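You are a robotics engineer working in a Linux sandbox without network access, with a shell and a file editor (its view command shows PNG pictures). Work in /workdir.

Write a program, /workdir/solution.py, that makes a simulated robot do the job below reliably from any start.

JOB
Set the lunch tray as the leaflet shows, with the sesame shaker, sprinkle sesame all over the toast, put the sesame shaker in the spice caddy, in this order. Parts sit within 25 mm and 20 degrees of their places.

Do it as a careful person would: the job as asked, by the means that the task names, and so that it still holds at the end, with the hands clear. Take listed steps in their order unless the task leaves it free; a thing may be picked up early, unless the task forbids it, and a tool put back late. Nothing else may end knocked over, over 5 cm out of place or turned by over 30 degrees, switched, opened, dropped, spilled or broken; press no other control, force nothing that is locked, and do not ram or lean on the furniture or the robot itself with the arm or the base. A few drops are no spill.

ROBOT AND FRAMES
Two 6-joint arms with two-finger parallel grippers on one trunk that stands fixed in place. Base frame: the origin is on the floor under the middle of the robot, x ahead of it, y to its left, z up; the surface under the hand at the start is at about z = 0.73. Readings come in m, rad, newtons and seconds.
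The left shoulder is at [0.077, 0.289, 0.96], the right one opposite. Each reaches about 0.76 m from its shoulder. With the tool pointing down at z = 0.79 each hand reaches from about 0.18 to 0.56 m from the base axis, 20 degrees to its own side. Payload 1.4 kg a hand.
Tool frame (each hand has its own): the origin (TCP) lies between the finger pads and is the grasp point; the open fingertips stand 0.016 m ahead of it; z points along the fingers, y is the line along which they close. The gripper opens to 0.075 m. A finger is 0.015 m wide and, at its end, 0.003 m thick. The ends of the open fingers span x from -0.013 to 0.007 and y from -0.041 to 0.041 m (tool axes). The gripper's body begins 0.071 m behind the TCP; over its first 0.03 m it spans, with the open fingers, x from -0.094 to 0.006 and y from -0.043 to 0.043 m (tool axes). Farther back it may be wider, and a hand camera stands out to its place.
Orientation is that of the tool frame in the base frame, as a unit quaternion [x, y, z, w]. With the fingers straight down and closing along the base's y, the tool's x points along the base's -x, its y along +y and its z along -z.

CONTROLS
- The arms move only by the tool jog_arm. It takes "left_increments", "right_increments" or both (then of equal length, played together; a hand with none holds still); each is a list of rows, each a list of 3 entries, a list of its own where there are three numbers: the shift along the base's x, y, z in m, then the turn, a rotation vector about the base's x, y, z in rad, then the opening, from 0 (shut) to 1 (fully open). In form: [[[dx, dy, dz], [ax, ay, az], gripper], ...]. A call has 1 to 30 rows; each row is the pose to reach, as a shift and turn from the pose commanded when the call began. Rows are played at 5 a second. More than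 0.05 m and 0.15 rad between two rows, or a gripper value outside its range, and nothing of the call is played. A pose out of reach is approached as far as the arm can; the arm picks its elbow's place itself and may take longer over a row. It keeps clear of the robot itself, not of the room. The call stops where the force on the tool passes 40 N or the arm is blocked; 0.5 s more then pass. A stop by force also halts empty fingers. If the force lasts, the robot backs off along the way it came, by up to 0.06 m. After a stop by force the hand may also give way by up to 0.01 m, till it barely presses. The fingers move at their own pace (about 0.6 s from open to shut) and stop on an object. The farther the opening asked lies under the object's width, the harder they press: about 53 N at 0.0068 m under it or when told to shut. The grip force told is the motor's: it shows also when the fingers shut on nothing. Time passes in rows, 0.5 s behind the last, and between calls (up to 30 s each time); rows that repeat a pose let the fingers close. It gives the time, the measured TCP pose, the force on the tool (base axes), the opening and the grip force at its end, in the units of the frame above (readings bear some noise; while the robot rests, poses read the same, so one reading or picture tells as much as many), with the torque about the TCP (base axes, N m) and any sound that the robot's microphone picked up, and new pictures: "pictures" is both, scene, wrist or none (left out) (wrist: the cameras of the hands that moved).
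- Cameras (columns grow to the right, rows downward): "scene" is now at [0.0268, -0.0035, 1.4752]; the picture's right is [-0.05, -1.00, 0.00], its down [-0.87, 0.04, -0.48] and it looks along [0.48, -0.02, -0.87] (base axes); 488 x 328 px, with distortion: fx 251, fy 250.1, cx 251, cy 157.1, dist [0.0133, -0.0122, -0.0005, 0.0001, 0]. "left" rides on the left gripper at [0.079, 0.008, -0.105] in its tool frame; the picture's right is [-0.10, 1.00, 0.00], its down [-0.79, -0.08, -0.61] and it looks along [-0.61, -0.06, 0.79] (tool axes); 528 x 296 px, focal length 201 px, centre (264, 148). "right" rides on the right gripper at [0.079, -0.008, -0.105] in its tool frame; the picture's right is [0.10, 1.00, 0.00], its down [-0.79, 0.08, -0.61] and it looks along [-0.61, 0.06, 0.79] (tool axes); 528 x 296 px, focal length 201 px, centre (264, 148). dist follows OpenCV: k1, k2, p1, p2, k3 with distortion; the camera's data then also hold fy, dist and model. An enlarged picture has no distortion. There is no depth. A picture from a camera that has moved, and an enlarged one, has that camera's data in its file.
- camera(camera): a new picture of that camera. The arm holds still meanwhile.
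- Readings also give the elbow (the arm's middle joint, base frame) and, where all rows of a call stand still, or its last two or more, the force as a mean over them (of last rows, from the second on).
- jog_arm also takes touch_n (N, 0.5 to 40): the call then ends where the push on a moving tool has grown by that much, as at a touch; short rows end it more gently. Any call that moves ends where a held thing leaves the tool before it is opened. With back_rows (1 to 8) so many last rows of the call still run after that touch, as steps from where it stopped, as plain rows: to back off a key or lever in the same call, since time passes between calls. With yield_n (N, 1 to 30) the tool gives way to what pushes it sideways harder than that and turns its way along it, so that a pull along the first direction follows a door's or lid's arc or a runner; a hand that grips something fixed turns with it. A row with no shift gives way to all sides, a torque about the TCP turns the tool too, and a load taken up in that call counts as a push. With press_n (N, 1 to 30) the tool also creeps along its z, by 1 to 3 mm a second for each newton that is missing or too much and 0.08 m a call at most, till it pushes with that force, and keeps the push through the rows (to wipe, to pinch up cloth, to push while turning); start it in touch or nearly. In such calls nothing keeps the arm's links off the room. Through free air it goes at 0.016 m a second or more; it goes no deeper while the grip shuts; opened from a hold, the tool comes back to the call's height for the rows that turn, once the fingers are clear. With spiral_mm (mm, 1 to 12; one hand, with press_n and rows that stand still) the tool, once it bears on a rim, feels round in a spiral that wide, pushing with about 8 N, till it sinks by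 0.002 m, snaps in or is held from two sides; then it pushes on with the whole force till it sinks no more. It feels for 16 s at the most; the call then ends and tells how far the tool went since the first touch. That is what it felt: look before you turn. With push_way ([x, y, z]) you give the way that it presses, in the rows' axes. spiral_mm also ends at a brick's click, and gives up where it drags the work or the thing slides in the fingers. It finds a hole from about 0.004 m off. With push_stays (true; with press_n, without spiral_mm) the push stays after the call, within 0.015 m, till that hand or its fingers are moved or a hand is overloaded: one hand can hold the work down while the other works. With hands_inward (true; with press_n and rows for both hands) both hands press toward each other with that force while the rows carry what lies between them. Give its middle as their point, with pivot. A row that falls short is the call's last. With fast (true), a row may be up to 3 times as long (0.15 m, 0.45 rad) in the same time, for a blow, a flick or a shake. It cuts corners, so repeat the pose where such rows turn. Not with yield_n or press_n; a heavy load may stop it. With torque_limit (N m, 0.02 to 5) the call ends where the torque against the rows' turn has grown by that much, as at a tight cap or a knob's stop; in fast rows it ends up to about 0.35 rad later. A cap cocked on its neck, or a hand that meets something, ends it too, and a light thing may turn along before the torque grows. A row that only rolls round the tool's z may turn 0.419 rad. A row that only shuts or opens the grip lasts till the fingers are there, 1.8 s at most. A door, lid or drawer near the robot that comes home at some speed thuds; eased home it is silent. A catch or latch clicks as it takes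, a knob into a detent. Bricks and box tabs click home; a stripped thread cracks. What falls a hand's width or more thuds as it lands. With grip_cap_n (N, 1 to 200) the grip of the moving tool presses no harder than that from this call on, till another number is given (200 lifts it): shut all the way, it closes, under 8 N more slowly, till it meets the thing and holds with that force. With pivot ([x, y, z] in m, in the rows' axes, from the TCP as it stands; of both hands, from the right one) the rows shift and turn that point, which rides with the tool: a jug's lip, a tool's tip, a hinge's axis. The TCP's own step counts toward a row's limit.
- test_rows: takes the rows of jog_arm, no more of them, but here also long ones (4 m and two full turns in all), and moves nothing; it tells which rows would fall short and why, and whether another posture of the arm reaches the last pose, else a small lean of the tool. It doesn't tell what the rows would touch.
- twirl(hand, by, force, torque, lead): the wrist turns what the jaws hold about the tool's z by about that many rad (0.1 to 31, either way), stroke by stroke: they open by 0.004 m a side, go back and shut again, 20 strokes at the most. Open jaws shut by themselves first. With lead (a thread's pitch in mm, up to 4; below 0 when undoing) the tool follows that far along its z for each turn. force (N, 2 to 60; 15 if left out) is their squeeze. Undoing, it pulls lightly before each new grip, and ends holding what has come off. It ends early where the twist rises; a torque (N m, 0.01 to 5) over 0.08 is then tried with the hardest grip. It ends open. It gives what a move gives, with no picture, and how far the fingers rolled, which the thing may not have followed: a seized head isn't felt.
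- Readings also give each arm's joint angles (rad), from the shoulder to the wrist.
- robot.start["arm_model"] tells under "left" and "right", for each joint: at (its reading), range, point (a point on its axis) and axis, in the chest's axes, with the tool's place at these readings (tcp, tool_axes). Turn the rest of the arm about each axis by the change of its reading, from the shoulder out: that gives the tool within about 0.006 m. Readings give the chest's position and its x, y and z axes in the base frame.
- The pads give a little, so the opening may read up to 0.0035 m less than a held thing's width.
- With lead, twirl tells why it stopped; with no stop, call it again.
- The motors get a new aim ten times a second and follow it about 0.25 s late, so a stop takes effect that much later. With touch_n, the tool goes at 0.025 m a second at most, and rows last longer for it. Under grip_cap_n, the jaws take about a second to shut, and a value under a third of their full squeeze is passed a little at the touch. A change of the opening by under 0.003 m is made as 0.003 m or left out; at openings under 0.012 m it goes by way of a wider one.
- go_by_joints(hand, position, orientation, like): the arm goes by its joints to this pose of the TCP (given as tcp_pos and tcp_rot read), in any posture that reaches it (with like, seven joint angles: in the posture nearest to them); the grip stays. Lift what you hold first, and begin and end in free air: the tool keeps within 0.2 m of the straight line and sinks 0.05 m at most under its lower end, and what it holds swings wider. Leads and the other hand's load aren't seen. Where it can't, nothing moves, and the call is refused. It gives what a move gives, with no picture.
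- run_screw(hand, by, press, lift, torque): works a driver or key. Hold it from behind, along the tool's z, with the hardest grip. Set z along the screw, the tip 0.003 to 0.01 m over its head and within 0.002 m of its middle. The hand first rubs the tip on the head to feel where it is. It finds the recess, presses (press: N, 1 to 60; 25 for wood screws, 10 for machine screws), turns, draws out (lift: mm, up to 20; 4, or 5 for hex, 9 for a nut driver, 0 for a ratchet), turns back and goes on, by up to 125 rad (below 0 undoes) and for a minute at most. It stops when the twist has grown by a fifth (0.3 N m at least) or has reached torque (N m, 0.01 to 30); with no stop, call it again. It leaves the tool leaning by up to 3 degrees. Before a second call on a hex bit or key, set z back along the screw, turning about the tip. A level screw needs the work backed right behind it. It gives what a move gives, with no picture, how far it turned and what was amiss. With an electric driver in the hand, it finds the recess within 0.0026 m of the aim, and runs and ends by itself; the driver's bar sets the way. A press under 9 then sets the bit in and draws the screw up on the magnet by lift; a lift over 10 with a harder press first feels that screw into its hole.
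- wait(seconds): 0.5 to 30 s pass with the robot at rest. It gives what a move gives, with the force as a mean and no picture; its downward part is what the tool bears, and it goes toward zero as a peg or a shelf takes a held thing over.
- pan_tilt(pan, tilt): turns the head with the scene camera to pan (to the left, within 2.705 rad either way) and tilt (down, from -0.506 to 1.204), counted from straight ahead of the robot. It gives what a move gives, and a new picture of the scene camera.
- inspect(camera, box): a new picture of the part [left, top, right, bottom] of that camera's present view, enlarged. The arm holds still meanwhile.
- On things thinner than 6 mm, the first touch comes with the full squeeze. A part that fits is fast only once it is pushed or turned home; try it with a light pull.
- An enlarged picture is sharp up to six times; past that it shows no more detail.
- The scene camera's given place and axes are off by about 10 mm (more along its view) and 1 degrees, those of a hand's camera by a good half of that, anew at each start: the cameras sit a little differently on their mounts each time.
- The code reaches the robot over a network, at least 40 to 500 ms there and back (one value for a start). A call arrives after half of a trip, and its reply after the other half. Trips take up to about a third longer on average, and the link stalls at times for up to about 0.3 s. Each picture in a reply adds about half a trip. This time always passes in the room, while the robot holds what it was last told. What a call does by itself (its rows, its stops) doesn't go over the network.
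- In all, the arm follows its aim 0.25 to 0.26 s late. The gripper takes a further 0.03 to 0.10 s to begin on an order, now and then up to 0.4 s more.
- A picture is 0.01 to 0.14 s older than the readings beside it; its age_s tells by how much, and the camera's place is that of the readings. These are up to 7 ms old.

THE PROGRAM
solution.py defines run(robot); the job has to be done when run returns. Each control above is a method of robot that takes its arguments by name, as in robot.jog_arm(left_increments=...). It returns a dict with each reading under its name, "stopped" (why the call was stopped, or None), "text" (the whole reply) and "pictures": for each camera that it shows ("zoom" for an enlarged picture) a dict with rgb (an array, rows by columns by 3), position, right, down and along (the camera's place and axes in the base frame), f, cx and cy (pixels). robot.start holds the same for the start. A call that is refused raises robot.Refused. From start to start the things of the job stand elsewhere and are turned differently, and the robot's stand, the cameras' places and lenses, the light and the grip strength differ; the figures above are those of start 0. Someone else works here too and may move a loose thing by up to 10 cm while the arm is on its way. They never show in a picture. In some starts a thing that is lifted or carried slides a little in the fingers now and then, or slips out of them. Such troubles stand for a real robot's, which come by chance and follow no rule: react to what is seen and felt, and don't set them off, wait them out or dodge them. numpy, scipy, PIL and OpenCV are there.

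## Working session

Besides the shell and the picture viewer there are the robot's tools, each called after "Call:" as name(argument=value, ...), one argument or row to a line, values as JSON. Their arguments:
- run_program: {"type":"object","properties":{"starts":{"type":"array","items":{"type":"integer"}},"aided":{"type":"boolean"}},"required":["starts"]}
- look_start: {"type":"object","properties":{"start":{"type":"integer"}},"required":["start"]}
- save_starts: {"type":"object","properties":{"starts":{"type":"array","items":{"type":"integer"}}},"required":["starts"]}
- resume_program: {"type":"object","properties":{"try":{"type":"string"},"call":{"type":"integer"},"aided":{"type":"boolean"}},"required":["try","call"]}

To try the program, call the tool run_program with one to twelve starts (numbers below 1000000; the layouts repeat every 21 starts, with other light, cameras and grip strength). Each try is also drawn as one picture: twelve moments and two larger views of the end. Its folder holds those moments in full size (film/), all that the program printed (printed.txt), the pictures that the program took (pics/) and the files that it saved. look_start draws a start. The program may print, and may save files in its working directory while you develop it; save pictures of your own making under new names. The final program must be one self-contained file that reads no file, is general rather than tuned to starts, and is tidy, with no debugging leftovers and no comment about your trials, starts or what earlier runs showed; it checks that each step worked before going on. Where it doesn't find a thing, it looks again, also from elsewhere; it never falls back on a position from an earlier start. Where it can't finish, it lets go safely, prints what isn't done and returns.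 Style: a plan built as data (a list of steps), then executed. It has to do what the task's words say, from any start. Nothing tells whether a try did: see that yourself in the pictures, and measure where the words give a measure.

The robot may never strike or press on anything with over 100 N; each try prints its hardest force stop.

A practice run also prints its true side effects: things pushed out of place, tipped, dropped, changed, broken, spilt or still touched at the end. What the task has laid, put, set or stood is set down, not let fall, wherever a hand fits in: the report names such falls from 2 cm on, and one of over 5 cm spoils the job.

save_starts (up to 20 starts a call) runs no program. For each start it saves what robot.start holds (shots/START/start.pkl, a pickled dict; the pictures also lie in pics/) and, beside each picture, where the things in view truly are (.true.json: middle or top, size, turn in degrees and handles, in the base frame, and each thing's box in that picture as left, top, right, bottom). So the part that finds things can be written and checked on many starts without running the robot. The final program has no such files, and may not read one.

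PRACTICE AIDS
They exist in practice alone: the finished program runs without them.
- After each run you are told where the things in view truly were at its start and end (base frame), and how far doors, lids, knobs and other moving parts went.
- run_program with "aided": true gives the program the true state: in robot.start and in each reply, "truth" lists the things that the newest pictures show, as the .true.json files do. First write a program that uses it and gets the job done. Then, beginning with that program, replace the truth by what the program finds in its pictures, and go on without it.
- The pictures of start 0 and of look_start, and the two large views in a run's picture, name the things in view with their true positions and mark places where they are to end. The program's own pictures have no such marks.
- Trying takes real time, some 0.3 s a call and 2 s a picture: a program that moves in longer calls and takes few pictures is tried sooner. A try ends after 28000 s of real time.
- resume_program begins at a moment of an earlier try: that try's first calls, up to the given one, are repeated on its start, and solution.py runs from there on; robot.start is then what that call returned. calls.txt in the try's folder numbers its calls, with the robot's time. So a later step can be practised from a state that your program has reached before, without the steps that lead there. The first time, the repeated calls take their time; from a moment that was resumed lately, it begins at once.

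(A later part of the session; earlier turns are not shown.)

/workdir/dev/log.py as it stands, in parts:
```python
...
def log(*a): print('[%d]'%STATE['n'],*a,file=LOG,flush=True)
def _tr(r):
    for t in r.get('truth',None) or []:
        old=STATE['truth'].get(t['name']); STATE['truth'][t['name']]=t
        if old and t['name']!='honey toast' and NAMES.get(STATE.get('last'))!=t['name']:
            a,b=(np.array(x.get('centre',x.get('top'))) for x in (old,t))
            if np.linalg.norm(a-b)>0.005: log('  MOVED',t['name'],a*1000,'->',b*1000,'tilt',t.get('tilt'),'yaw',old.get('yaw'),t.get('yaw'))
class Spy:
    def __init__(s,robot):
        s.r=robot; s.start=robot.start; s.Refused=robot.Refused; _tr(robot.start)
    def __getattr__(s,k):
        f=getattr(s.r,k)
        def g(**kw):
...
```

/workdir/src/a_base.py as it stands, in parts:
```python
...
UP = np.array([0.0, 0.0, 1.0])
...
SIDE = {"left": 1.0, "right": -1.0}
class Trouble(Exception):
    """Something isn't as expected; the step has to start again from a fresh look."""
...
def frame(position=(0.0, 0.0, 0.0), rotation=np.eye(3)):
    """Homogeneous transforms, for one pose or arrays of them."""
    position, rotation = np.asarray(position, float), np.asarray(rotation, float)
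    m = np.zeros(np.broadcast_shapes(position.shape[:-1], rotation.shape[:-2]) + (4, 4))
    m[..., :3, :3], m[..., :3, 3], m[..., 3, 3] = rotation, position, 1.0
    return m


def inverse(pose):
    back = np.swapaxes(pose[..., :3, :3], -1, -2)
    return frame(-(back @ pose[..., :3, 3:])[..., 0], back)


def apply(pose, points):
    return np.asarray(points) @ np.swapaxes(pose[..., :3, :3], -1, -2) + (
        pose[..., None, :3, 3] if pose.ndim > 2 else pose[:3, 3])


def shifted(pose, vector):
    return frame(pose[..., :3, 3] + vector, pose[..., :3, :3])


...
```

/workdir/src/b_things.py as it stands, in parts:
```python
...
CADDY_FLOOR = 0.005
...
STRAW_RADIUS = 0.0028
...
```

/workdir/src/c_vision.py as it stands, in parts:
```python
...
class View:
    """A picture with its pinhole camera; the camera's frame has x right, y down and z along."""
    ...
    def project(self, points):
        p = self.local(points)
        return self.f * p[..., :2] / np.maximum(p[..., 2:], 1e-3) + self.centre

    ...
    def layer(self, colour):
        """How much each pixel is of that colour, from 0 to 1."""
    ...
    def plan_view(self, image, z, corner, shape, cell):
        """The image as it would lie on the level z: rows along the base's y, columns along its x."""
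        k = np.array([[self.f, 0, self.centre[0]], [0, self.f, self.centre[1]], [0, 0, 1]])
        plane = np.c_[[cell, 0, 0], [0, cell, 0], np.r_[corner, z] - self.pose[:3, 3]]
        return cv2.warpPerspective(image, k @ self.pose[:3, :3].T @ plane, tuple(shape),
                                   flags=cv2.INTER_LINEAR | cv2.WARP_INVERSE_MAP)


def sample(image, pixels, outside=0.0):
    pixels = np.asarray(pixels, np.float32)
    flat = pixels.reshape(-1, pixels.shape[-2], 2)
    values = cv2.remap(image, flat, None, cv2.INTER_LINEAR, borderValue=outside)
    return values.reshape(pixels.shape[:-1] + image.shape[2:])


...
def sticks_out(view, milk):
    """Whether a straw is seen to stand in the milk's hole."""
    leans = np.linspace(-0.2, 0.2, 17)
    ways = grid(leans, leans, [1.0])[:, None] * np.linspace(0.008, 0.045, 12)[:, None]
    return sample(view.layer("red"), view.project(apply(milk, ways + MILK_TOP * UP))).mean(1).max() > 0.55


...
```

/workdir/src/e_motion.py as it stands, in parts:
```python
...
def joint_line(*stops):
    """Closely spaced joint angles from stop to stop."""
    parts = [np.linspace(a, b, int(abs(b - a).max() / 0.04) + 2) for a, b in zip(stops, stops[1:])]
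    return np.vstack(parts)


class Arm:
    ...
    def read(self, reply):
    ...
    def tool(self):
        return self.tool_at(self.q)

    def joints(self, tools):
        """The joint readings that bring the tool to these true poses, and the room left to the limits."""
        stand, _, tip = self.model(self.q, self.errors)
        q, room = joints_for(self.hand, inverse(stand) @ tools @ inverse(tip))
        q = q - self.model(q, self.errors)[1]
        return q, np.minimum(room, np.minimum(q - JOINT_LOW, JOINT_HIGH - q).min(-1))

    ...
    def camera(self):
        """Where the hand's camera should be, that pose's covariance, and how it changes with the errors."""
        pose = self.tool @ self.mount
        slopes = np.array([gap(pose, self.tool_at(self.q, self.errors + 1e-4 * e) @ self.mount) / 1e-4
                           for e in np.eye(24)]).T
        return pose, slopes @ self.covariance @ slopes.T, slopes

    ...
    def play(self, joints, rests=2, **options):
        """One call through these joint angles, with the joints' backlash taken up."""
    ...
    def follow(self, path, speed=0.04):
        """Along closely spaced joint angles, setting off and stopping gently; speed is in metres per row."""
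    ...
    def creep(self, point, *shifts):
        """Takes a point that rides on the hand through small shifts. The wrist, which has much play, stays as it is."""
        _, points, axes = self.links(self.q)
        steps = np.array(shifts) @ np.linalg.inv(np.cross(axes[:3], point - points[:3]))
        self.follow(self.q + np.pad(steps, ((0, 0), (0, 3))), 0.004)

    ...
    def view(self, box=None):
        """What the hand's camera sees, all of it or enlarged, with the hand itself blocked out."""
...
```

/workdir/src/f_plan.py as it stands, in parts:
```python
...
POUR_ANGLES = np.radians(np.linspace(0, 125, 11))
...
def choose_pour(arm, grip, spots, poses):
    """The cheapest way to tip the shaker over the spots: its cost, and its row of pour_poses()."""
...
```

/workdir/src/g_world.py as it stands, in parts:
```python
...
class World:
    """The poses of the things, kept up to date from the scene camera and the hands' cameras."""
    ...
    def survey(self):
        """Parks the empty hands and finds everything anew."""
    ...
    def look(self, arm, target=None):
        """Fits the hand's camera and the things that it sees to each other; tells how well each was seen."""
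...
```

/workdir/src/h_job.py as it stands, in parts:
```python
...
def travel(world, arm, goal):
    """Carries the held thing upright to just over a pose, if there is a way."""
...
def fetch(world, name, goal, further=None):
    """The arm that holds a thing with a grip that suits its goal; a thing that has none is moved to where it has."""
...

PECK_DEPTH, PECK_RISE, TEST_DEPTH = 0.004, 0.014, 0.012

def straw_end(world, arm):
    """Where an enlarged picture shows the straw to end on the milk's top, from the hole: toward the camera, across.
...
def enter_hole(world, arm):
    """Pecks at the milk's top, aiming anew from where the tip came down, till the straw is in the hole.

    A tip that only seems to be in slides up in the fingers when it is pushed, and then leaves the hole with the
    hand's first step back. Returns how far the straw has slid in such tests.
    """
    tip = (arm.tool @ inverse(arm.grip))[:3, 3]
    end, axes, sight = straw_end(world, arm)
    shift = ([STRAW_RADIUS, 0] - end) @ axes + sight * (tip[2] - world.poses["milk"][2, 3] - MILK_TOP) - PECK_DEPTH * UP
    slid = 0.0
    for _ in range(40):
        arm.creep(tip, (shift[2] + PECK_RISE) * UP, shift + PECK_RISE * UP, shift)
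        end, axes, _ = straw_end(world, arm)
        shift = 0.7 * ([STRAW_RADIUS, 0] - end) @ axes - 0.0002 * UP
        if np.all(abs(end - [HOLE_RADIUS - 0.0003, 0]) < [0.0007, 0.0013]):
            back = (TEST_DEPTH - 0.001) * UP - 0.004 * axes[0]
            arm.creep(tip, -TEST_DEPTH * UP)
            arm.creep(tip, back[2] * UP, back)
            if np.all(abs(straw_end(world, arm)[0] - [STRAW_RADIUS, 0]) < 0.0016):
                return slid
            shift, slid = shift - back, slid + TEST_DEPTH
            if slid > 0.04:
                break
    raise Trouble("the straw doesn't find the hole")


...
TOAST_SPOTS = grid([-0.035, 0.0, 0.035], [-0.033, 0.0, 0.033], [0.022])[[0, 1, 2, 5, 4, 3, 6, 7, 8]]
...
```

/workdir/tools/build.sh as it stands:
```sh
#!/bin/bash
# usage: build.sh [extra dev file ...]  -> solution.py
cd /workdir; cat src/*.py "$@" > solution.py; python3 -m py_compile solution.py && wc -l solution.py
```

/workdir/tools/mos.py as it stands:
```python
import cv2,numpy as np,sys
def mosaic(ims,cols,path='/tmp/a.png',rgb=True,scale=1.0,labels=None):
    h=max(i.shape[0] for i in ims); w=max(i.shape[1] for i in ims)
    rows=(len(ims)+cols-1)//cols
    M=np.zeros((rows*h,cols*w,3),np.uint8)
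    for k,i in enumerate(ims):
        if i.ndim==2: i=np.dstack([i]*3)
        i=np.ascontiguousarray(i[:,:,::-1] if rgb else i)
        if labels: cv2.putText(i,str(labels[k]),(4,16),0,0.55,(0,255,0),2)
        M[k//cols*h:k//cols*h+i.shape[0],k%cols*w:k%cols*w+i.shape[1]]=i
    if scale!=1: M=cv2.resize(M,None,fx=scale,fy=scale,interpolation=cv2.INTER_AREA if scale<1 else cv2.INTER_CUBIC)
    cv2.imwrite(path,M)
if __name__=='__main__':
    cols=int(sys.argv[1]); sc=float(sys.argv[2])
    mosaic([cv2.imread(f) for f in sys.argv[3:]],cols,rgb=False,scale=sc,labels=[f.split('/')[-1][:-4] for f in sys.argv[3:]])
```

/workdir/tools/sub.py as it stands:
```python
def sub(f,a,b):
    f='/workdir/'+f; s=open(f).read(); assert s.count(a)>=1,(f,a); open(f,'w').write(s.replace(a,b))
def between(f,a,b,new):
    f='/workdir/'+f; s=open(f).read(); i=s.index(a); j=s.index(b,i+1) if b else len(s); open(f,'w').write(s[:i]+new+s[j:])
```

Call:
run_program(
  starts=[1,2,3,4,7,8],
  aided=true,
)

```text
start 1: the program ran to its end; ended at 216 s after 134 calls; force stops 0; side effects: none; picture: runs/034_start1/film.png
truly, at the start (base frame, m): lunch tray middle [0.356, 0.016, 0.738], turned 91.0 degrees; toast plate middle [0.295, 0.332, 0.74], turned -84.0 degrees; goulash bowl middle [0.277, -0.272, 0.758], turned 10.0 degrees; sprout salad dish middle [0.424, -0.232, 0.747], turned -94.0 degrees; small milk pack middle [0.283, -0.538, 0.766], turned -42.0 degrees; mandarin middle [0.266, -0.457, 0.75], turned 178.0 degrees; grape jelly cup middle [0.625, -0.389, 0.747], turned 27.0 degrees; school spoon middle [0.463, -0.371, 0.746], turned -95.0 degrees; drinking straw middle [0.603, -0.226, 0.797], turned -68.0 degrees; sesame shaker middle [0.517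, 0.245, 0.773], turned -145.0 degrees; honey toast middle [0.296, 0.332, 0.743]; caddy top [0.478, 0.384, 0.735], turned -67.0 degrees; spice caddy middle [0.478, 0.384, 0.741], turned -67.0 degrees; spoon rest middle [0.463, -0.364, 0.736], turned -95.0 degrees; school lunch leaflet middle [0.71, 0.065, 0.863], turned -81.0 degrees; straw holder middle [0.603, -0.226, 0.747], turned -68.0 degrees
truly, at the end (base frame, m): lunch tray middle [0.356, 0.016, 0.738], turned 91.0 degrees; toast plate middle [0.295, 0.332, 0.74], turned -84.0 degrees; goulash bowl middle [0.277, -0.272, 0.758], turned 10.0 degrees; sprout salad dish middle [0.424, -0.232, 0.747], turned -94.0 degrees; small milk pack middle [0.448, -0.116, 0.77], turned 1.0 degrees; mandarin middle [0.266, -0.457, 0.75], turned 178.0 degrees; grape jelly cup middle [0.625, -0.389, 0.747], turned 27.0 degrees; school spoon middle [0.463, -0.371, 0.746], turned -95.0 degrees; drinking straw middle [0.448, -0.115, 0.799], turned -72.0 degrees; sesame shaker middle [0.517, 0.245, 0.773], turned -145.0 degrees; honey toast middle [0.296, 0.332, 0.743]; caddy top [0.478, 0.384, 0.735], turned -67.0 degrees

start 2: the program ran to its end; ended at 195 s after 121 calls; force stops 0; side effects: none; picture: runs/034_start2/film.png
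truly, at the start (base frame, m): lunch tray middle [0.376, -0.103, 0.738], turned -92.0 degrees; toast plate middle [0.321, 0.273, 0.74], turned -90.0 degrees; goulash bowl middle [0.268, -0.386, 0.758], turned -12.0 degrees; sprout salad dish middle [0.404, -0.391, 0.747], turned -92.0 degrees; small milk pack middle [0.406, -0.497, 0.766], turned -64.0 degrees; mandarin middle [0.375, -0.59, 0.75], turned -21.0 degrees; grape jelly cup middle [0.59, -0.416, 0.747], turned 43.0 degrees; school spoon middle [0.503, -0.443, 0.746], turned -100.0 degrees; drinking straw middle [0.579, -0.337, 0.797], turned -78.0 degrees; sesame shaker middle [0.527, 0.173, 0.773], turned 4.0 degrees; honey toast middle [0.321, 0.273, 0.743]; caddy top [0.538, 0.283, 0.735], turned -99.0 degrees; spoon rest middle [0.504, -0.435, 0.736], turned -100.0 degrees; straw holder middle [0.579, -0.337, 0.747], turned -78.0 degrees; spice caddy middle [0.538, 0.283, 0.741], turned -99.0 degrees
truly, at the end (base frame, m): lunch tray middle [0.376, -0.103, 0.738], turned -92.0 degrees; toast plate middle [0.321, 0.273, 0.74], turned -90.0 degrees; goulash bowl middle [0.268, -0.386, 0.758], turned -12.0 degrees; sprout salad dish middle [0.404, -0.391, 0.747], turned -92.0 degrees; small milk pack middle [0.46, -0.242, 0.77], turned -92.0 degrees; mandarin middle [0.375, -0.59, 0.75], turned -21.0 degrees; grape jelly cup middle [0.59, -0.416, 0.747], turned 43.0 degrees; school spoon middle [0.503, -0.443, 0.746], turned -100.0 degrees; sesame shaker middle [0.527, 0.173, 0.773], turned 4.0 degrees; honey toast middle [0.321, 0.273, 0.743]; caddy top [0.538, 0.283, 0.735], turned -99.0 degrees

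start 3: the program ran to its end; ended at 222 s after 110 calls; force stops 0; side effects: none; picture: runs/034_start3/film.png
truly, at the start (base frame, m): lunch tray middle [0.423, 0.075, 0.738], turned -5.0 degrees; toast plate middle [0.352, 0.397, 0.74], turned -77.0 degrees; goulash bowl middle [0.309, -0.256, 0.758], turned -57.0 degrees; sprout salad dish middle [0.478, -0.189, 0.747], turned -101.0 degrees; small milk pack middle [0.619, -0.283, 0.766], turned -35.0 degrees; mandarin middle [0.467, -0.295, 0.75], turned 15.0 degrees; grape jelly cup middle [0.491, -0.495, 0.747], turned -176.0 degrees; school spoon middle [0.543, -0.364, 0.746], turned -89.0 degrees; drinking straw middle [0.575, -0.201, 0.797], turned -86.0 degrees; sesame shaker middle [0.528, 0.283, 0.773], turned -30.0 degrees; honey toast middle [0.352, 0.396, 0.743]; caddy top [0.586, 0.422, 0.735], turned -84.0 degrees; spoon rest middle [0.543, -0.356, 0.736], turned -89.0 degrees
truly, at the end (base frame, m): lunch tray middle [0.423, 0.075, 0.738], turned -5.0 degrees; toast plate middle [0.352, 0.397, 0.74], turned -77.0 degrees; goulash bowl middle [0.309, -0.256, 0.758], turned -57.0 degrees; sprout salad dish middle [0.478, -0.189, 0.747], turned -101.0 degrees; small milk pack middle [0.281, -0.005, 0.77], turned -6.0 degrees; mandarin middle [0.467, -0.295, 0.75], turned 15.0 degrees; grape jelly cup middle [0.491, -0.495, 0.747], turned -176.0 degrees; school spoon middle [0.543, -0.364, 0.746], turned -89.0 degrees; sesame shaker middle [0.528, 0.283, 0.773], turned -30.0 degrees; honey toast middle [0.352, 0.396, 0.743]; caddy top [0.586, 0.422, 0.735], turned -84.0 degrees

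start 4: the program ran to its end; ended at 202 s after 123 calls; force stops 0; side effects: none; picture: runs/034_start4/film.png
truly, at the start (base frame, m): lunch tray middle [0.389, -0.055, 0.738], turned -88.0 degrees; toast plate middle [0.355, 0.279, 0.74], turned -99.0 degrees; goulash bowl middle [0.324, -0.332, 0.758], turned -69.0 degrees; sprout salad dish middle [0.461, -0.328, 0.747], turned -88.0 degrees; small milk pack middle [0.447, -0.452, 0.766], turned 172.0 degrees; mandarin middle [0.352, -0.597, 0.75], turned 27.0 degrees; grape jelly cup middle [0.609, -0.509, 0.747], turned -65.0 degrees; school spoon middle [0.528, -0.474, 0.746], turned -100.0 degrees; drinking straw middle [0.546, -0.314, 0.797], turned -84.0 degrees; sesame shaker middle [0.599, 0.219, 0.773], turned 116.0 degrees; honey toast middle [0.356, 0.279, 0.743]; caddy top [0.605, 0.329, 0.735], turned -66.0 degrees; spoon rest middle [0.529, -0.466, 0.736], turned -100.0 degrees; straw holder middle [0.545, -0.314, 0.747], turned -84.0 degrees
truly, at the end (base frame, m): lunch tray middle [0.389, -0.055, 0.738], turned -88.0 degrees; toast plate middle [0.355, 0.279, 0.74], turned -99.0 degrees; goulash bowl middle [0.324, -0.332, 0.758], turned -69.0 degrees; sprout salad dish middle [0.461, -0.328, 0.747], turned -88.0 degrees; small milk pack middle [0.484, -0.185, 0.77], turned -177.0 degrees; mandarin middle [0.352, -0.597, 0.75], turned 27.0 degrees; grape jelly cup middle [0.609, -0.509, 0.747], turned -65.0 degrees; school spoon middle [0.528, -0.474, 0.746], turned -100.0 degrees; drinking straw middle [0.485, -0.185, 0.799], turned -87.0 degrees; sesame shaker middle [0.599, 0.219, 0.773], turned 116.0 degrees; honey toast middle [0.356, 0.279, 0.743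]; caddy top [0.605, 0.329, 0.735], turned -66.0 degrees

start 7: the program ran to its end; ended at 175 s after 96 calls; force stops 0; side effects: none; picture: runs/034_start7/film.png
truly, at the start (base frame, m): lunch tray middle [0.376, 0.003, 0.738], turned -88.0 degrees; toast plate middle [0.294, 0.336, 0.74], turned -88.0 degrees; goulash bowl middle [0.253, -0.275, 0.758], turned -15.0 degrees; sprout salad dish middle [0.67, -0.306, 0.747], turned -99.0 degrees; small milk pack middle [0.612, -0.432, 0.766], turned 90.0 degrees; mandarin middle [0.327, -0.424, 0.75], turned 113.0 degrees; grape jelly cup middle [0.241, -0.476, 0.747], turned 150.0 degrees; school spoon middle [0.446, -0.392, 0.746], turned -122.0 degrees; drinking straw middle [0.419, -0.258, 0.797], turned -61.0 degrees; sesame shaker middle [0.523, 0.277, 0.773], turned 83.0 degrees; honey toast middle [0.294, 0.335, 0.743]; caddy top [0.474, 0.404, 0.735], turned -106.0 degrees; straw holder middle [0.419, -0.258, 0.747], turned -61.0 degrees; spoon rest middle [0.45, -0.385, 0.736], turned -122.0 degrees; spice caddy middle [0.474, 0.404, 0.741], turned -106.0 degrees; school lunch leaflet middle [0.724, 0.024, 0.863], turned -94.0 degrees
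truly, at the end (base frame, m): lunch tray middle [0.376, 0.003, 0.738], turned -88.0 degrees; toast plate middle [0.294, 0.336, 0.74], turned -88.0 degrees; goulash bowl middle [0.253, -0.275, 0.758], turned -15.0 degrees; sprout salad dish middle [0.67, -0.306, 0.747], turned -99.0 degrees; small milk pack middle [0.466, -0.13, 0.77], turned 93.0 degrees; mandarin middle [0.327, -0.424, 0.75], turned 113.0 degrees; grape jelly cup middle [0.241, -0.476, 0.747], turned 150.0 degrees; school spoon middle [0.446, -0.392, 0.746], turned -122.0 degrees; drinking straw middle [0.465, -0.129, 0.799], turned -42.0 degrees; sesame shaker middle [0.523, 0.277, 0.773], turned 83.0 degrees; honey toast middle [0.294, 0.335, 0.743]; caddy top [0.474, 0.404, 0.735], turned -106.0 degrees

start 8: the program ran to its end; ended at 228 s after 141 calls; force stops 0; side effects: none; picture: runs/034_start8/film.png
truly, at the start (base frame, m): lunch tray middle [0.376, -0.029, 0.738], turned -90.0 degrees; toast plate middle [0.374, 0.319, 0.74], turned -90.0 degrees; goulash bowl middle [0.274, -0.315, 0.758], turned 119.0 degrees; sprout salad dish middle [0.443, -0.308, 0.747], turned -70.0 degrees; small milk pack middle [0.317, -0.443, 0.766], turned 17.0 degrees; mandarin middle [0.439, -0.431, 0.75], turned -156.0 degrees; grape jelly cup middle [0.661, -0.493, 0.747], turned 67.0 degrees; school spoon middle [0.546, -0.355, 0.746], turned -95.0 degrees; drinking straw middle [0.653, -0.323, 0.797], turned -56.0 degrees; sesame shaker middle [0.521, 0.218, 0.773], turned -3.0 degrees; honey toast middle [0.374, 0.319, 0.743]; spoon rest middle [0.547, -0.347, 0.736], turned -95.0 degrees
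truly, at the end (base frame, m): lunch tray middle [0.376, -0.029, 0.738], turned -90.0 degrees; toast plate middle [0.374, 0.319, 0.74], turned -90.0 degrees; goulash bowl middle [0.274, -0.315, 0.758], turned 119.0 degrees; sprout salad dish middle [0.443, -0.308, 0.747], turned -70.0 degrees; small milk pack middle [0.467, -0.162, 0.77], turned -1.0 degrees; mandarin middle [0.445, -0.431, 0.75], turned -157.0 degrees; grape jelly cup middle [0.661, -0.493, 0.747], turned 67.0 degrees; school spoon middle [0.546, -0.355, 0.746], turned -95.0 degrees; drinking straw middle [0.468, -0.163, 0.799], turned -45.0 degrees; sesame shaker middle [0.521, 0.218, 0.773], turned -3.0 degrees; honey toast middle [0.374, 0.319, 0.743]; caddy top [0.575, 0.357, 0.735], turned -82.0 degrees
milk: the milk slipped out of the fingers
```

```bash
cd /workdir; for s in 1 2 3 4 7 8; do echo == $s; grep -E "TAKE straw|\] end|ENTER|TROUBLE|sticks_out|fingers 0.00|  ! " runs/034_start$s/log.txt | cut -c1-150; done
```

```text
== 1
[27]   fingers 0.000 width 0.0528 grip 10.8 F [ 0.4 -1.8  0.7]
[49] TAKE straw right tilt 34 at [ -2.7  -1.5 110.8] cpu 6
[80]   fingers 0.006 width 0.0056 grip 0.5 F [-0.4  0.2 -0.1]
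[106]   fingers 0.006 width 0.0057 grip 0.8 F [ 0.8  0.5 -0.2]
[116] end [-7.1  0.9] read z 12.5 seen z 13.1 F [2.4 1.  0.3] true z 13 tilt 1
[118] end [5.8 0.5] read z -3.6 seen z -4.7 F [-2.  -3.1  0.5] true z 0 tilt 4
[120] end [ 2.8 -0.1] read z -3.7 seen z -4.7 F [ 0.5 -0.7  1.3] true z 0 tilt 5
[123] end [3.5 0.1] read z -6.0 seen z -6.5 F [-3.4 -1.3 -0.2] true z -3 tilt 7
[123] ENTER 0.0
[134] sticks_out True
== 2
[26]   fingers 0.000 width 0.0527 grip 10.2 F [-3.2  1.  -0.2]
[48] TAKE straw right tilt 12 at [  0.   -0.1 112.1] cpu 7
[67]   fingers 0.007 width 0.0063 grip 0.4 F [-3.2 -0.1 -0.4]
[87]   fingers 0.006 width 0.0059 grip 1.4 F [ 0.6 -0.3  0.3]
[89]   fingers 0.006 width 0.0059 grip 0.6 F [ 0.5 -0.8 -0.2]
[91]   fingers 0.006 width 0.0055 grip 1.1 F [ 0.5  0.6 -0.8]
[103] end [-1.4  3. ] read z 11.6 seen z 10.5 F [ 1.4  0.5 -0.6] true z 11 tilt 3
[105] end [3.6 1.8] read z -2.8 seen z -2.1 F [-1.7 -0.9  2.2] true z 0 tilt 4
[107] end [3.5 0.7] read z -2.5 seen z -3.0 F [-1.6  0.1  0.3] true z -1 tilt 4
[110] end [ 1.5 -0.3] read z -6.6 seen z -7.3 F [ 0.9  0.7 -0.6] true z -6 tilt 4
[110] ENTER 0.0
[121] sticks_out True
== 3
[27]   fingers 0.000 width 0.0528 grip 10.1 F [ 0.  -0.4  1.6]
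[52] TAKE straw right tilt 24 at [ -2.5  -0.7 111.2] cpu 7
[79]   fingers 0.006 width 0.0057 grip 0.4 F [-0.3  0.  -0.9]
[83]   fingers 0.006 width 0.0057 grip 1.4 F [-0.7  0.1 -0.8]
[94] end [-6.8 -3.3] read z 12.0 seen z 12.1 F [-1.3 -1.5  0.7] true z 12 tilt 0
[96] end [ 3.6 -0.8] read z -3.3 seen z -3.8 F [-1.4 -2.6 -1. ] true z -4 tilt 3
[99] end [ 3.6 -0.6] read z -4.9 seen z -4.7 F [-0.9 -2.5 -1.3] true z -6 tilt 5
[99] ENTER 0.0
[110] sticks_out True
== 4
[29]   fingers 0.000 width 0.0528 grip 10.3 F [-0.1  0.5  1.7]
[52] TAKE straw right tilt 12 at [  0.   -0.1 112.1] cpu 6
[69]   fingers 0.007 width 0.0063 grip 0.4 F [ 0.4 -1.  -0.1]
[95]   fingers 0.006 width 0.0057 grip 1.6 F [-0.3  0.3  1.1]
[107] end [1.8 0.4] read z 11.8 seen z 11.5 F [-3.2 -1.7 -0.7] true z 12 tilt 1
[109] end [3.5 0.6] read z -2.5 seen z -2.0 F [-3.3 -2.2 -0.7] true z -3 tilt 2
[112] end [ 2.9 -1.3] read z -5.2 seen z -6.1 F [ 4.4  2.  -0.3] true z -7 tilt 3
[112] ENTER 0.0
[123] sticks_out True
== 7
[28]   fingers 0.000 width 0.0530 grip 11.0 F [-0.8 -0.1  0.8]
[51] TAKE straw right tilt 12 at [  0.    0.1 112.1] cpu 7
[60]   fingers 0.007 width 0.0057 grip 0.8 F [-2.7 -0.2  0.6]
[70] end [0.7 0.3] read z 11.9 seen z 12.5 F [-2.5 -0.9 -0.3] true z 9 tilt 3
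[72] end [ 0.3 -1.1] read z -3.5 seen z -2.5 F [-3.7 -1.3  0.3] true z 0 tilt 3
[74] end [-0.7  0.6] read z -3.6 seen z -2.6 F [-2.2  0.2  1.1] true z 0 tilt 3
[76] end [1.7 1.9] read z -4.3 seen z -3.4 F [-5.  -0.9  0.5] true z 0 tilt 3
[78] end [2.4 0.3] read z -3.6 seen z -3.0 F [-2.3 -1.2 -0.1] true z 0 tilt 3
[80] end [ 2.7 -0.3] read z -4.5 seen z -3.7 F [1.1 0.1 2.4] true z -1 tilt 3
[82] end [ 3.5 -0.7] read z -4.1 seen z -3.6 F [-4.  -1.1 -1.5] true z -1 tilt 3
[85] end [2.1 0.6] read z -8.3 seen z -8.4 F [ 1.   0.5 -1.3] true z -7 tilt 3
[85] ENTER 0.0
[96] sticks_out True
== 8
[32]   fingers 0.000 width 0.0530 grip 9.3 F [-1.5  0.9 -0.6]
[40]   ! jog_arm stopped in row 9 (right hand): the held thing left the tool; the commanded pose is now the measured one stopped in row 9 (right hand)
[40] TROUBLE the milk slipped out of the fingers
[56]   fingers 0.000 width 0.0536 grip 4.6 F [0.6 0.2 0.6]
[79] TAKE straw right tilt 34 at [ -3.1   0.  110.8] cpu 9
[98]   fingers 0.007 width 0.0060 grip 0.5 F [-6.1  1.  -0.7]
[100]   fingers 0.006 width 0.0057 grip 0.6 F [-0.2  0.1  0.5]
[110] end [-4.5 -0. ] read z 10.5 seen z 10.9 F [ 0.3 -0.5 -0.7] true z 9 tilt 3
[112] end [ 5.3 -0. ] read z -2.1 seen z -1.9 F [-2.5 -1.  -0.6] true z -1 tilt 8
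[114] end [6.7 0.3] read z -2.9 seen z -2.5 F [-1.6 -1.1  0.7] true z -1 tilt 9
[116] end [ 5.7 -0.2] read z -3.6 seen z -3.2 F [-1.5 -1.1  0.4] true z -1 tilt 9
[118] end [ 5.3 -0.1] read z -5.6 seen z -4.8 F [-2.3 -0.7 -0.1] true z -1 tilt 10
[120] end [0.9 0.5] read z -3.1 seen z -3.0 F [-1.5 -1.2  0.9] true z 1 tilt 10
[122] end [3.5 0.7] read z -5.0 seen z -4.7 F [-3.4 -0.8 -0.2] true z -1 tilt 10
[125] end [ 0.8 -0.6] read z -4.8 seen z -4.5 F [-3.6 -1.2  0.2] true z 0 tilt 9
[127] end [3.6 0.2] read z -16.7 seen z -16.2 F [-2.1 -0.8  2.2] true z -12 tilt 10
[130] end [ 3.6 -0.7] read z -18.4 seen z -17.8 F [-3.4 -0.7 -1. ] true z -10 tilt 7
[130] ENTER 0.012
[141] sticks_out True
```

```bash
cd /workdir; python tools/mos.py 12 0.9 runs/034_start1/e*.png runs/034_start2/e*.png runs/034_start3/e*.png runs/034_start4/e*.png runs/034_start7/e*.png runs/034_start8/e*.png
```

```text
(no output)
```

View /tmp/a.png

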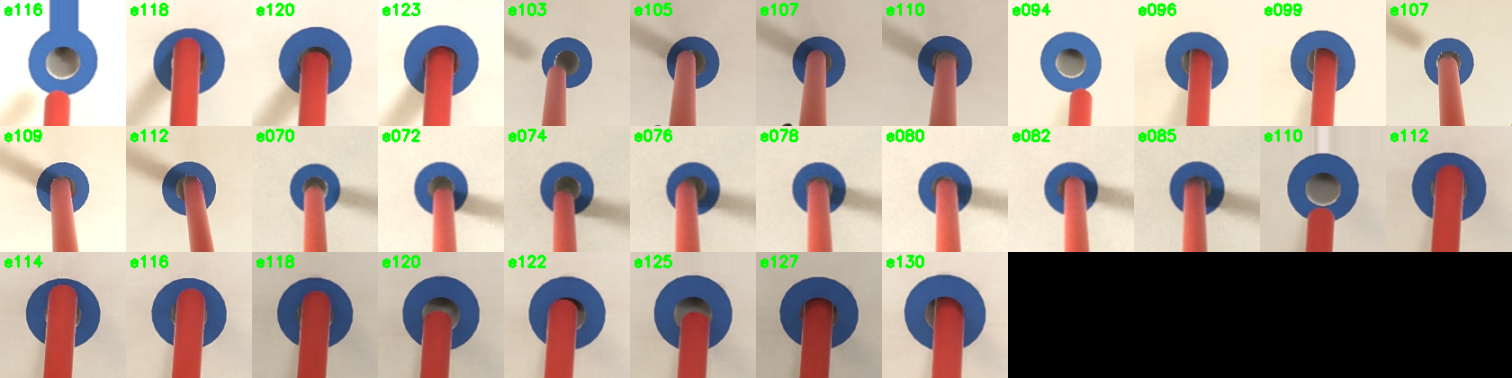

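```bash
cd /workdir; cat > /tmp/e.py <<'E'
exec(open('/workdir/tools/sub.py').read())
between('src/h_job.py','    slid = 0.0\n','    raise Trouble("the straw doesn\'t find','''    slid = 0.0
    while slid < 0.045:
        arm.creep(tip, (shift[2] + PECK_RISE) * UP, shift + PECK_RISE * UP, shift)
        end, axes, _ = straw_end(world, arm)
        shift, slid = 0.7 * ([STRAW_RADIUS, 0] - end) @ axes - PECK_GAIN * UP, slid + PECK_GAIN
        if np.all(abs(end - [0.0031, 0]) < [0.001, 0.0013]):
            back = 0.008 * UP + 0.005 * np.sign(end[1]) * axes[1]
            arm.creep(tip, -TEST_DEPTH * UP)
            arm.creep(tip, back[2] * UP, back)
            if np.all(abs(straw_end(world, arm)[0] - [0.0025, 0]) < 0.0022):
                return slid
            shift, slid = shift - back, slid + TEST_DEPTH
''')
sub('src/h_job.py','PECK_DEPTH, PECK_RISE, TEST_DEPTH = 0.004, 0.014, 0.012','PECK_DEPTH, PECK_GAIN, PECK_RISE, TEST_DEPTH = 0.004, 0.0006, 0.012, 0.012')
sub('src/c_vision.py','''sample(view.layer("red"), view.project(apply(milk''','''sample(view.layer("rosy"), view.project(apply(milk''')
E
python /tmp/e.py; cat tools/dv.py | head -40; ls runs/030_start0 | head -80 | tr '\n' ' '; grep -nE "TAKE shaker|scan|bare|travel" runs/030_start0/log.txt | tail -22 | cut -c1-200
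```

```text
import sys,glob,pickle,time
sys.path[:0]=['/workdir/tools']
from mos import mosaic
import os
for _f in sorted(glob.glob('/workdir/src/*.py')): exec(compile(open(_f).read(),_f,'exec'))
np.set_printoptions(precision=3,suppress=True,linewidth=170)
NAMES={'tray':'lunch tray','plate':'toast plate','bowl':'goulash bowl','salad':'sprout salad dish','milk':'small milk pack','mandarin':'mandarin','jelly':'grape jelly cup','spoon':'school spoon','straw':'drinking straw','shaker':'sesame shaker','caddy':'caddy'}
def true_poses(T):
    P={}
    for k,n in NAMES.items():
        if n in T:
            t=T[n]; c=t.get('centre',t.get('top')); z=t['foot_top_z'][0] if 'foot_top_z' in t else 0.73
            P[k]=frame([c[0],c[1],z],about(2,np.radians(t['yaw'])))
    return P
def draw(view,poses,scale=1):
    im=np.clip(view.rgb,0,255).astype(np.uint8); im[view.blocked>0]//=2
    im=cv2.resize(im,None,fx=scale,fy=scale,interpolation=cv2.INTER_CUBIC)
    for name,col,pts,nrm in visible_edges(view,poses,list(poses)):
        for u in view.project(pts): cv2.circle(im,tuple(np.round(((u+0.5)*scale-0.5)*16).astype(int)),16,(0,255,255),-1,cv2.LINE_AA,4)
    return im
def tool_of(r,h): return frame(r[h+'_tcp_pos'],Rotation.from_quat(r[h+'_tcp_rot']).as_matrix())
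def q_of(r,h): return np.delete(r[h+'_joint angles'],2)
def block_hand(v,mount,width):
    keep=v.pose; v.pose=mount
    for s in (-1,1):
        c=finger_corners(width,s)
        for k in range(3): v.block(c[4*k:4*k+8],3)
    v.block(BODY_CORNERS,3); v.pose=keep
calls.txt film film.png log.txt pics printed.txt solution.py t367.png t368.png t393.png t394.png v009.jpg v013.jpg v015.jpg v017.jpg v021.jpg v023.jpg v028.jpg v032.jpg v035.jpg v037.jpg v051.jpg v055.jpg v058.jpg v060.jpg v065.jpg v067.jpg v073.jpg v077.jpg v079.jpg v082.jpg v084.jpg v098.jpg v100.jpg v104.jpg v112.jpg v116.jpg v120.jpg v124.jpg v136.jpg v138.jpg v140.jpg v145.jpg v148.jpg v152.jpg v165.jpg v167.jpg v169.jpg v179.jpg v182.jpg v184.jpg v185.jpg v187.jpg v189.jpg v191.jpg v202.jpg v205.jpg v207.jpg v218.jpg v222.jpg v225.jpg v238.jpg v241.jpg v243.jpg v254.jpg v258.jpg v262.jpg v266.jpg v268.jpg v280.jpg v283.jpg v285.jpg v296.jpg v298.jpg v301.jpg v303.jpg v317.jpg v320.jpg v323.jpg v331.jpg 117:[300]   travel heights [30.5 36. ] cost 0.29
122:[317] scan missing  tra0.73 lea1.00 pla0.98 toa0.80 bow0.73 mil0.65 jel0.89 man0.90 sal0.95 spo1.00 cad0.88 sha0.59
123:[317] TAKE shaker left tilt 56 at [-1.6  1.6 48.3] cpu 21
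128:[334]   travel heights [12.  48.2] cost 0.35
131:[360]   travel heights [49.7 12. ] cost 0.33
133:[366] scan missing  tra0.74 lea1.00 pla0.96 toa0.79 bow0.72 mil0.64 jel0.88 man0.90 sal0.93 spo1.00 cad0.92
135:[367] bare [0 0 0 1 0 0 1 1 1]
137:[368] bare [0 0 0 1 0 0 1 1 1]
138:[370]   travel heights [12. 48.] cost 0.32
141:[386]   travel heights [48.9 12. ] cost 0.32
143:[392] scan missing  tra0.72 lea1.00 pla0.97 toa0.78 bow0.71 mil0.64 jel0.89 man0.90 sal0.95 spo1.00 cad0.91
145:[393] bare [0 0 0 0 0 0 1 1 1]
147:[394] bare [0 0 0 0 0 0 1 1 1]
148:[396]   travel heights [12. 48.] cost 0.31
151:[410]   travel heights [48.3 12. ] cost 0.31
153:[416] scan missing  tra0.73 lea1.00 pla0.98 toa0.77 bow0.71 mil0.65 jel0.89 man0.87 sal0.95 spo1.00 cad0.92
154:[418]   travel heights [12. 34.] cost 0.24
159:[433] scan missing  tra0.73 lea0.99 pla0.97 toa0.79 bow0.71 mil0.64 jel0.90 man0.90 sal0.95 spo1.00 cad0.76 sha0.40
163:[439] scan missing  tra0.73 lea0.99 pla0.97 toa0.78 bow0.71 mil0.65 jel0.90 man0.89 sal0.95 spo1.00 cad0.77 sha0.40
167:[445] scan missing  tra0.73 lea0.99 pla0.97 toa0.79 bow0.71 mil0.64 jel0.90 man0.90 sal0.95 spo1.00 cad0.76 sha0.40
171:[451] scan missing  tra0.73 lea0.99 pla0.97 toa0.78 bow0.71 mil0.65 jel0.90 man0.90 sal0.96 spo1.00 cad0.75 sha0.40
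175:[457] scan missing  tra0.74 lea1.00 pla0.97 toa0.78 bow0.71 mil0.64 jel0.90 man0.89 sal0.95 spo1.00 cad0.76 sha0.40
```

```bash
cd /workdir; python tools/mos.py 1 1.3 runs/030_start0/t367.png runs/030_start0/t393.png; cat dev/t_pour.py | head -40; ls runs | tr '\n' ' '
```

```text
def run(robot):
    w=World(Spy(robot)); robot=w.robot
    def snap(tag):
        eye=View(STATE['whole'],pose=w.eye); u=eye.project(w.poses['toast'][:3,3]+[0,0,0.02])
        r=robot.inspect(camera='scene',box=[int(u[0]-60),int(u[1]-40),int(u[0]+60),int(u[1]+40)])
        v=View(r['pictures']['zoom'],w.gains,w.eye); c=w.poses['toast'][:2,3]
        cv2.imwrite('s%03d_%s.png'%(STATE['n'],tag),v.plan_view(v.rgb,0.755,c-0.12,(400,400),0.0006).clip(0,255).astype(np.uint8)[...,::-1])
    try:
        w.survey(); STATE['whole']=robot.camera(camera='scene')['pictures']['scene']
        move(w,'plate','tray',frame([-0.072,-0.031,TRAY_FLOOR])); w.survey()
        place=frame([0,0,CADDY_FLOOR]); HOLDS['shaker']=HOLDS['shaker']._replace(point=(0,0,0.05))
        _,arm,grip=choose_grip(w.arms[:1],'shaker',w.poses['shaker'],w.poses['caddy']@place,w.poses,np.radians([-58,58]))
        take(w,arm,'shaker',grip)
        start=upright(w.poses['shaker']); hover(w,arm,lambda: shifted(start,0.015*UP))
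        others={k:v for k,v in w.poses.items() if k!='shaker'}
        spots=apply(w.poses['toast'],[[0,0,0.022]])
        for A in (145,140,135,130):
            c,h,sp=choose_pour(arm,arm.grip,spots,others,np.radians(A)); log('pour',A,c,h,sp)
            if np.isfinite(c): break
        deg=np.arange(0,A+1,5); S=tipped(spots[0],h,np.radians(deg),sp); rise,room=pour_rise(arm,arm.grip,S,others); log(rise*1000,room)
        S=shifted(S,np.outer(rise,UP))
        way=carry_route(arm,'shaker',arm.grip,start,S[0],others)
        arm.follow(way[1]); Q=arm.joints(S@arm.grip)[0]; arm.follow(Q[:13])
        high=arm.joints(shifted(S[12],0.06*UP)@arm.grip)[0]; away=high+[-1.0,0,0,0,0,0]
        def out(tag):
            arm.follow(joint_line(arm.q,high,away)); snap(tag); arm.follow(joint_line(arm.q,high,Q[12]))
        out('0')
        for a,kind,amp in ((125,'none',0),(125,'wait',6),(125,'axis',0.02),(125,'axis',0.045),(125,'side',0.02),(A,'none',0),(A,'wait',6),(A,'axis',0.02),(115,'axis',0.03),(A,'axis',0.045)):
            k=a//5; arm.follow(Q[12:k+1],0.03)
            if kind=='wait': robot.wait(seconds=amp)
            elif kind!='none':
                way=-S[k][:3,2] if kind=='axis' else (S[k]@arm.grip)[:3,1]
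                arm.play([arm.joints(shifted(S[k],way*amp*j)@arm.grip)[0] for j in (1,0)*6],fast=amp>0.04)
            arm.follow(Q[12:k+1][::-1],0.03); out('%d%s%g'%(a,kind,amp))
    except Exception: print(traceback.format_exc()[-500:])
002_start1 003_start0 004_start0 005_start0 006_start0 007_start0 007_start1 007_start2 007_start3 007_start4 007_start5 007_start6 007_start7 007_start8 007_start9 008_start1 008_start5 009_start0 010_start0 011_start0 012_start0 013_start1 014_start1 015_start0 015_start1 016_start1 017_start1 018_start1 019_start0 019_start1 020_start0 021_start0 022_start0 023_start0 024_start0 025_start0 026_start0 027_start0 028_start0 029_start0 030_start0 030_start1 031_start1 032_start1 032_start2 032_start3 032_start4 033_start1 034_start1 034_start2 034_start3 034_start4 034_start7 034_start8 
```

View /tmp/a.png

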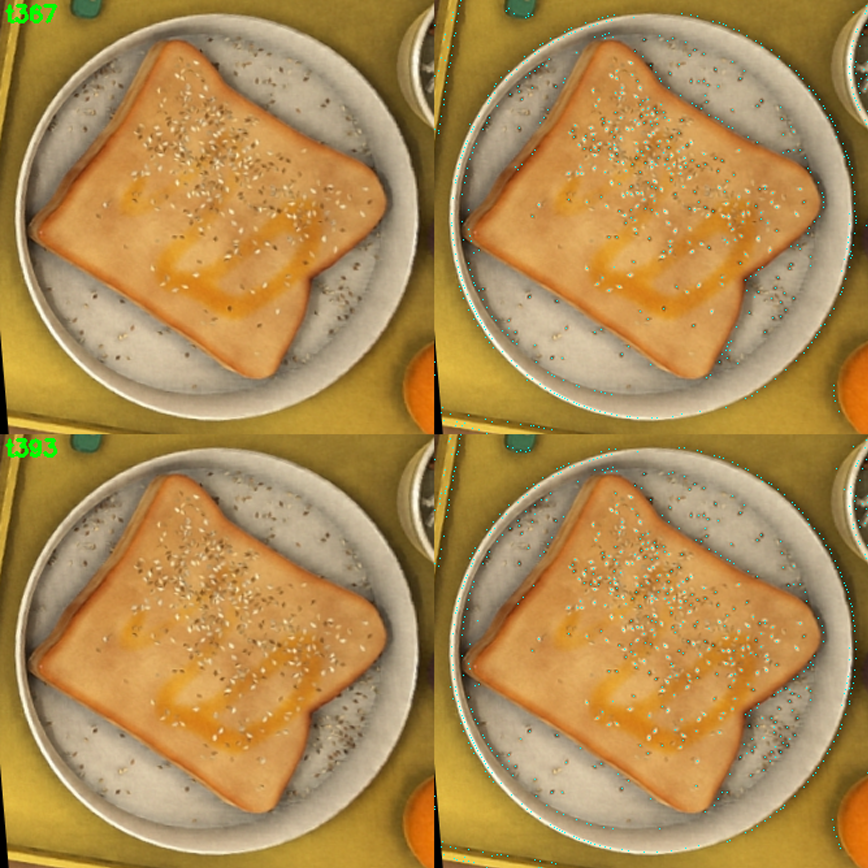

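```bash
cd /workdir; sed -n 312,320p runs/030_start0/calls.txt | cut -c1-150; cat > dev/t_pour.py <<'E'
KINDS=[(0.045,True,1)]*3+[(0.03,True,1)]*2+[(0.045,True,1)]*9
def run(robot):
    w=World(Spy(robot)); robot=w.robot; w.taken={'straw','spoon'}
    def snap():
        toast=w.poses['toast']; middle=w.lens.project(toast[:3,3]+0.02*UP)
        box=np.r_[middle-[51,34],middle+[51,34]].astype(int).tolist()
        view=View(robot.inspect(camera='scene',box=box)['pictures']['zoom'],w.gains,w.eye)
        return view.plan_view(view.rgb,toast[2,3]+0.02,toast[:2,3]-0.1,(334,334),0.0006)
    try:
        w.survey()
        spots=apply(w.poses['toast'],TOAST_SPOTS*[0.6,0.6,1])
        arm=fetch(w,'shaker',lambda: w.poses['caddy']@frame([0,0,CADDY_FLOOR]),lambda arm,grip: choose_pour(arm,grip,spots,w.poses)[0])
        cost,S=choose_pour(arm,arm.grip,spots,w.poses)
        out=[dict(plan=snap(),toast=w.poses['toast'])]
        travel(w,arm,shifted(S[0],-0.012*UP)); w.look(arm,'plate')
        tipping=arm.joints(S[:len(POUR_ANGLES)]@arm.grip)[0]
        high0=arm.joints(shifted(S[0],0.05*UP)@arm.grip)[0]; away=high0+[-0.9,0,0,0,0,0]
        for k,(amp,fast,n) in enumerate(KINDS):
            sh=S[len(POUR_ANGLES)+(k*4)%9]
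            arm.follow(tipping,0.03)
            low,high=(arm.joints(shifted(sh,-back*sh[:3,2])@arm.grip)[0] for back in (0.0,amp))
            arm.follow(joint_line(arm.q,low),0.02); before=arm.tool@inverse(arm.grip)
            arm.play([high,low]*n,fast=fast); after=arm.tool@inverse(arm.grip)
            arm.follow(tipping[::-1],0.03); arm.follow(joint_line(arm.q,high0,away))
            out.append(dict(plan=snap(),shaker=sh,before=before,after=after,amp=amp))
            arm.follow(joint_line(arm.q,high0,tipping[0]))
        pickle.dump(out,open('pour.pkl','wb')); w.look(arm)
    except Exception: print(traceback.format_exc()[-500:])
E
tools/build.sh dev/log.py dev/t_pour.py
```

```text
312 645.4 s inspect
313 646.0 s inspect
314 646.5 s inspect
315 647.0 s inspect
316 647.6 s inspect
317 648.1 s inspect
318 654.1 s jog_arm
319 658.8 s jog_arm
320 659.1 s camera
1776 solution.py
```

Call:
resume_program(
  try="030_start0",
  call=311,
  aided=true,
)

```text
start 0: the program crashed; ended at 645 s after 0 calls; force stops 0; side effects: none; picture: runs/035_start0/film.png
truly, at the start (base frame, m): lunch tray middle [0.417, -0.001, 0.738], turned -80.0 degrees; toast plate middle [0.366, 0.338, 0.74], turned -78.0 degrees; goulash bowl middle [0.3, -0.295, 0.758], turned -89.0 degrees; sprout salad dish middle [0.428, -0.292, 0.747], turned -99.0 degrees; small milk pack middle [0.253, -0.449, 0.766], turned -90.0 degrees; mandarin middle [0.439, -0.428, 0.75], turned 102.0 degrees; grape jelly cup middle [0.451, -0.569, 0.747], turned -43.0 degrees; school spoon middle [0.532, -0.384, 0.746], turned -102.0 degrees; drinking straw middle [0.583, -0.26, 0.797], turned -108.0 degrees; sesame shaker middle [0.607, 0.265, 0.773], turned 20.0 degrees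; honey toast middle [0.367, 0.338, 0.743]; caddy top [0.589, 0.389, 0.735], turned -86.0 degrees; spoon rest middle [0.533, -0.377, 0.736], turned -102.0 degrees
truly, at the end (base frame, m): lunch tray middle [0.417, -0.001, 0.738], turned -80.0 degrees; toast plate middle [0.373, 0.06, 0.744], turned -57.0 degrees; goulash bowl middle [0.418, -0.11, 0.762], turned -99.0 degrees; sprout salad dish middle [0.5, -0.008, 0.751], turned -112.0 degrees; small milk pack middle [0.526, -0.115, 0.77], turned -80.0 degrees; mandarin middle [0.489, 0.143, 0.754], turned 96.0 degrees; grape jelly cup middle [0.5, 0.074, 0.751], turned -48.0 degrees; school spoon middle [0.33, -0.107, 0.738], turned -80.0 degrees; drinking straw middle [0.527, -0.115, 0.799], turned -123.0 degrees; sesame shaker middle [0.607, 0.265, 0.773], turned 20.0 degrees; honey toast middle [0.372, 0.058, 0.747]; caddy top [0.589, 0.389, 0.735], turned -86.0 degrees
Traceback (most recent call last):
  File "solution.py", line 1751, in run
    w=World(Spy(robot)); robot=w.robot; w.taken={'straw','spoon'}
  File "solution.py", line 1136, in __init__
    self.arms = [Arm(robot, hand) for hand in SIDE]
                 ~~~^^^^^^^^^^^^^
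  File "solution.py", line 680, in __init__
    self.lens = View(robot.start["pictures"][hand])
                     ~~~~~~~~~~~~~~~~~~~~~~~^^^^^^
KeyError: 'left'
```

```bash
cd /workdir; cat > /tmp/e.py <<'E'
exec(open('/workdir/tools/sub.py').read())
sub('dev/log.py',"s.Refused=robot.Refused; _tr(robot.start)","""s.Refused=robot.Refused; _tr(robot.start)
        if not all(h in s.start.get('pictures',{}) for h in SIDE):
            rs={h:robot.camera(camera=h) for h in SIDE}; s.start={**s.start,**rs['left'],'pictures':{h:rs[h]['pictures'][h] for h in SIDE}}""")
E
python /tmp/e.py; tools/build.sh dev/log.py dev/t_pour.py
```

```text
1778 solution.py
```

Call:
resume_program(
  try="030_start0",
  call=311,
  aided=true,
)

```text
start 0: the program ran to its end; ended at 1214 s after 163 calls; force stops 0; side effects: ln shaker is still touched; picture: runs/036_start0/film.png
truly, at the start (base frame, m): lunch tray middle [0.417, -0.001, 0.738], turned -80.0 degrees; toast plate middle [0.366, 0.338, 0.74], turned -78.0 degrees; goulash bowl middle [0.3, -0.295, 0.758], turned -89.0 degrees; sprout salad dish middle [0.428, -0.292, 0.747], turned -99.0 degrees; small milk pack middle [0.253, -0.449, 0.766], turned -90.0 degrees; mandarin middle [0.439, -0.428, 0.75], turned 102.0 degrees; grape jelly cup middle [0.451, -0.569, 0.747], turned -43.0 degrees; school spoon middle [0.532, -0.384, 0.746], turned -102.0 degrees; drinking straw middle [0.583, -0.26, 0.797], turned -108.0 degrees; sesame shaker middle [0.607, 0.265, 0.773], turned 20.0 degrees; honey toast middle [0.367, 0.338, 0.743]; caddy top [0.589, 0.389, 0.735], turned -86.0 degrees; spoon rest middle [0.533, -0.377, 0.736], turned -102.0 degrees
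truly, at the end (base frame, m): lunch tray middle [0.417, -0.001, 0.738], turned -80.0 degrees; toast plate middle [0.373, 0.06, 0.744], turned -57.0 degrees; goulash bowl middle [0.418, -0.11, 0.762], turned -99.0 degrees; sprout salad dish middle [0.5, -0.008, 0.751], turned -112.0 degrees; small milk pack middle [0.526, -0.115, 0.77], turned -80.0 degrees; mandarin middle [0.489, 0.143, 0.754], turned 96.0 degrees; grape jelly cup middle [0.5, 0.074, 0.751], turned -48.0 degrees; school spoon middle [0.33, -0.107, 0.738], turned -80.0 degrees; drinking straw middle [0.527, -0.115, 0.799], turned -123.0 degrees; sesame shaker middle [0.375, 0.062, 0.82], turned 110.0 degrees; honey toast middle [0.372, 0.058, 0.747]; caddy top [0.589, 0.389, 0.735], turned -86.0 degrees; school lunch leaflet middle [0.763, -0.006, 0.863], turned -87.0 degrees; straw holder middle [0.583, -0.26, 0.747], turned -108.0 degrees; spice caddy middle [0.589, 0.389, 0.741], turned -86.0 degrees
```

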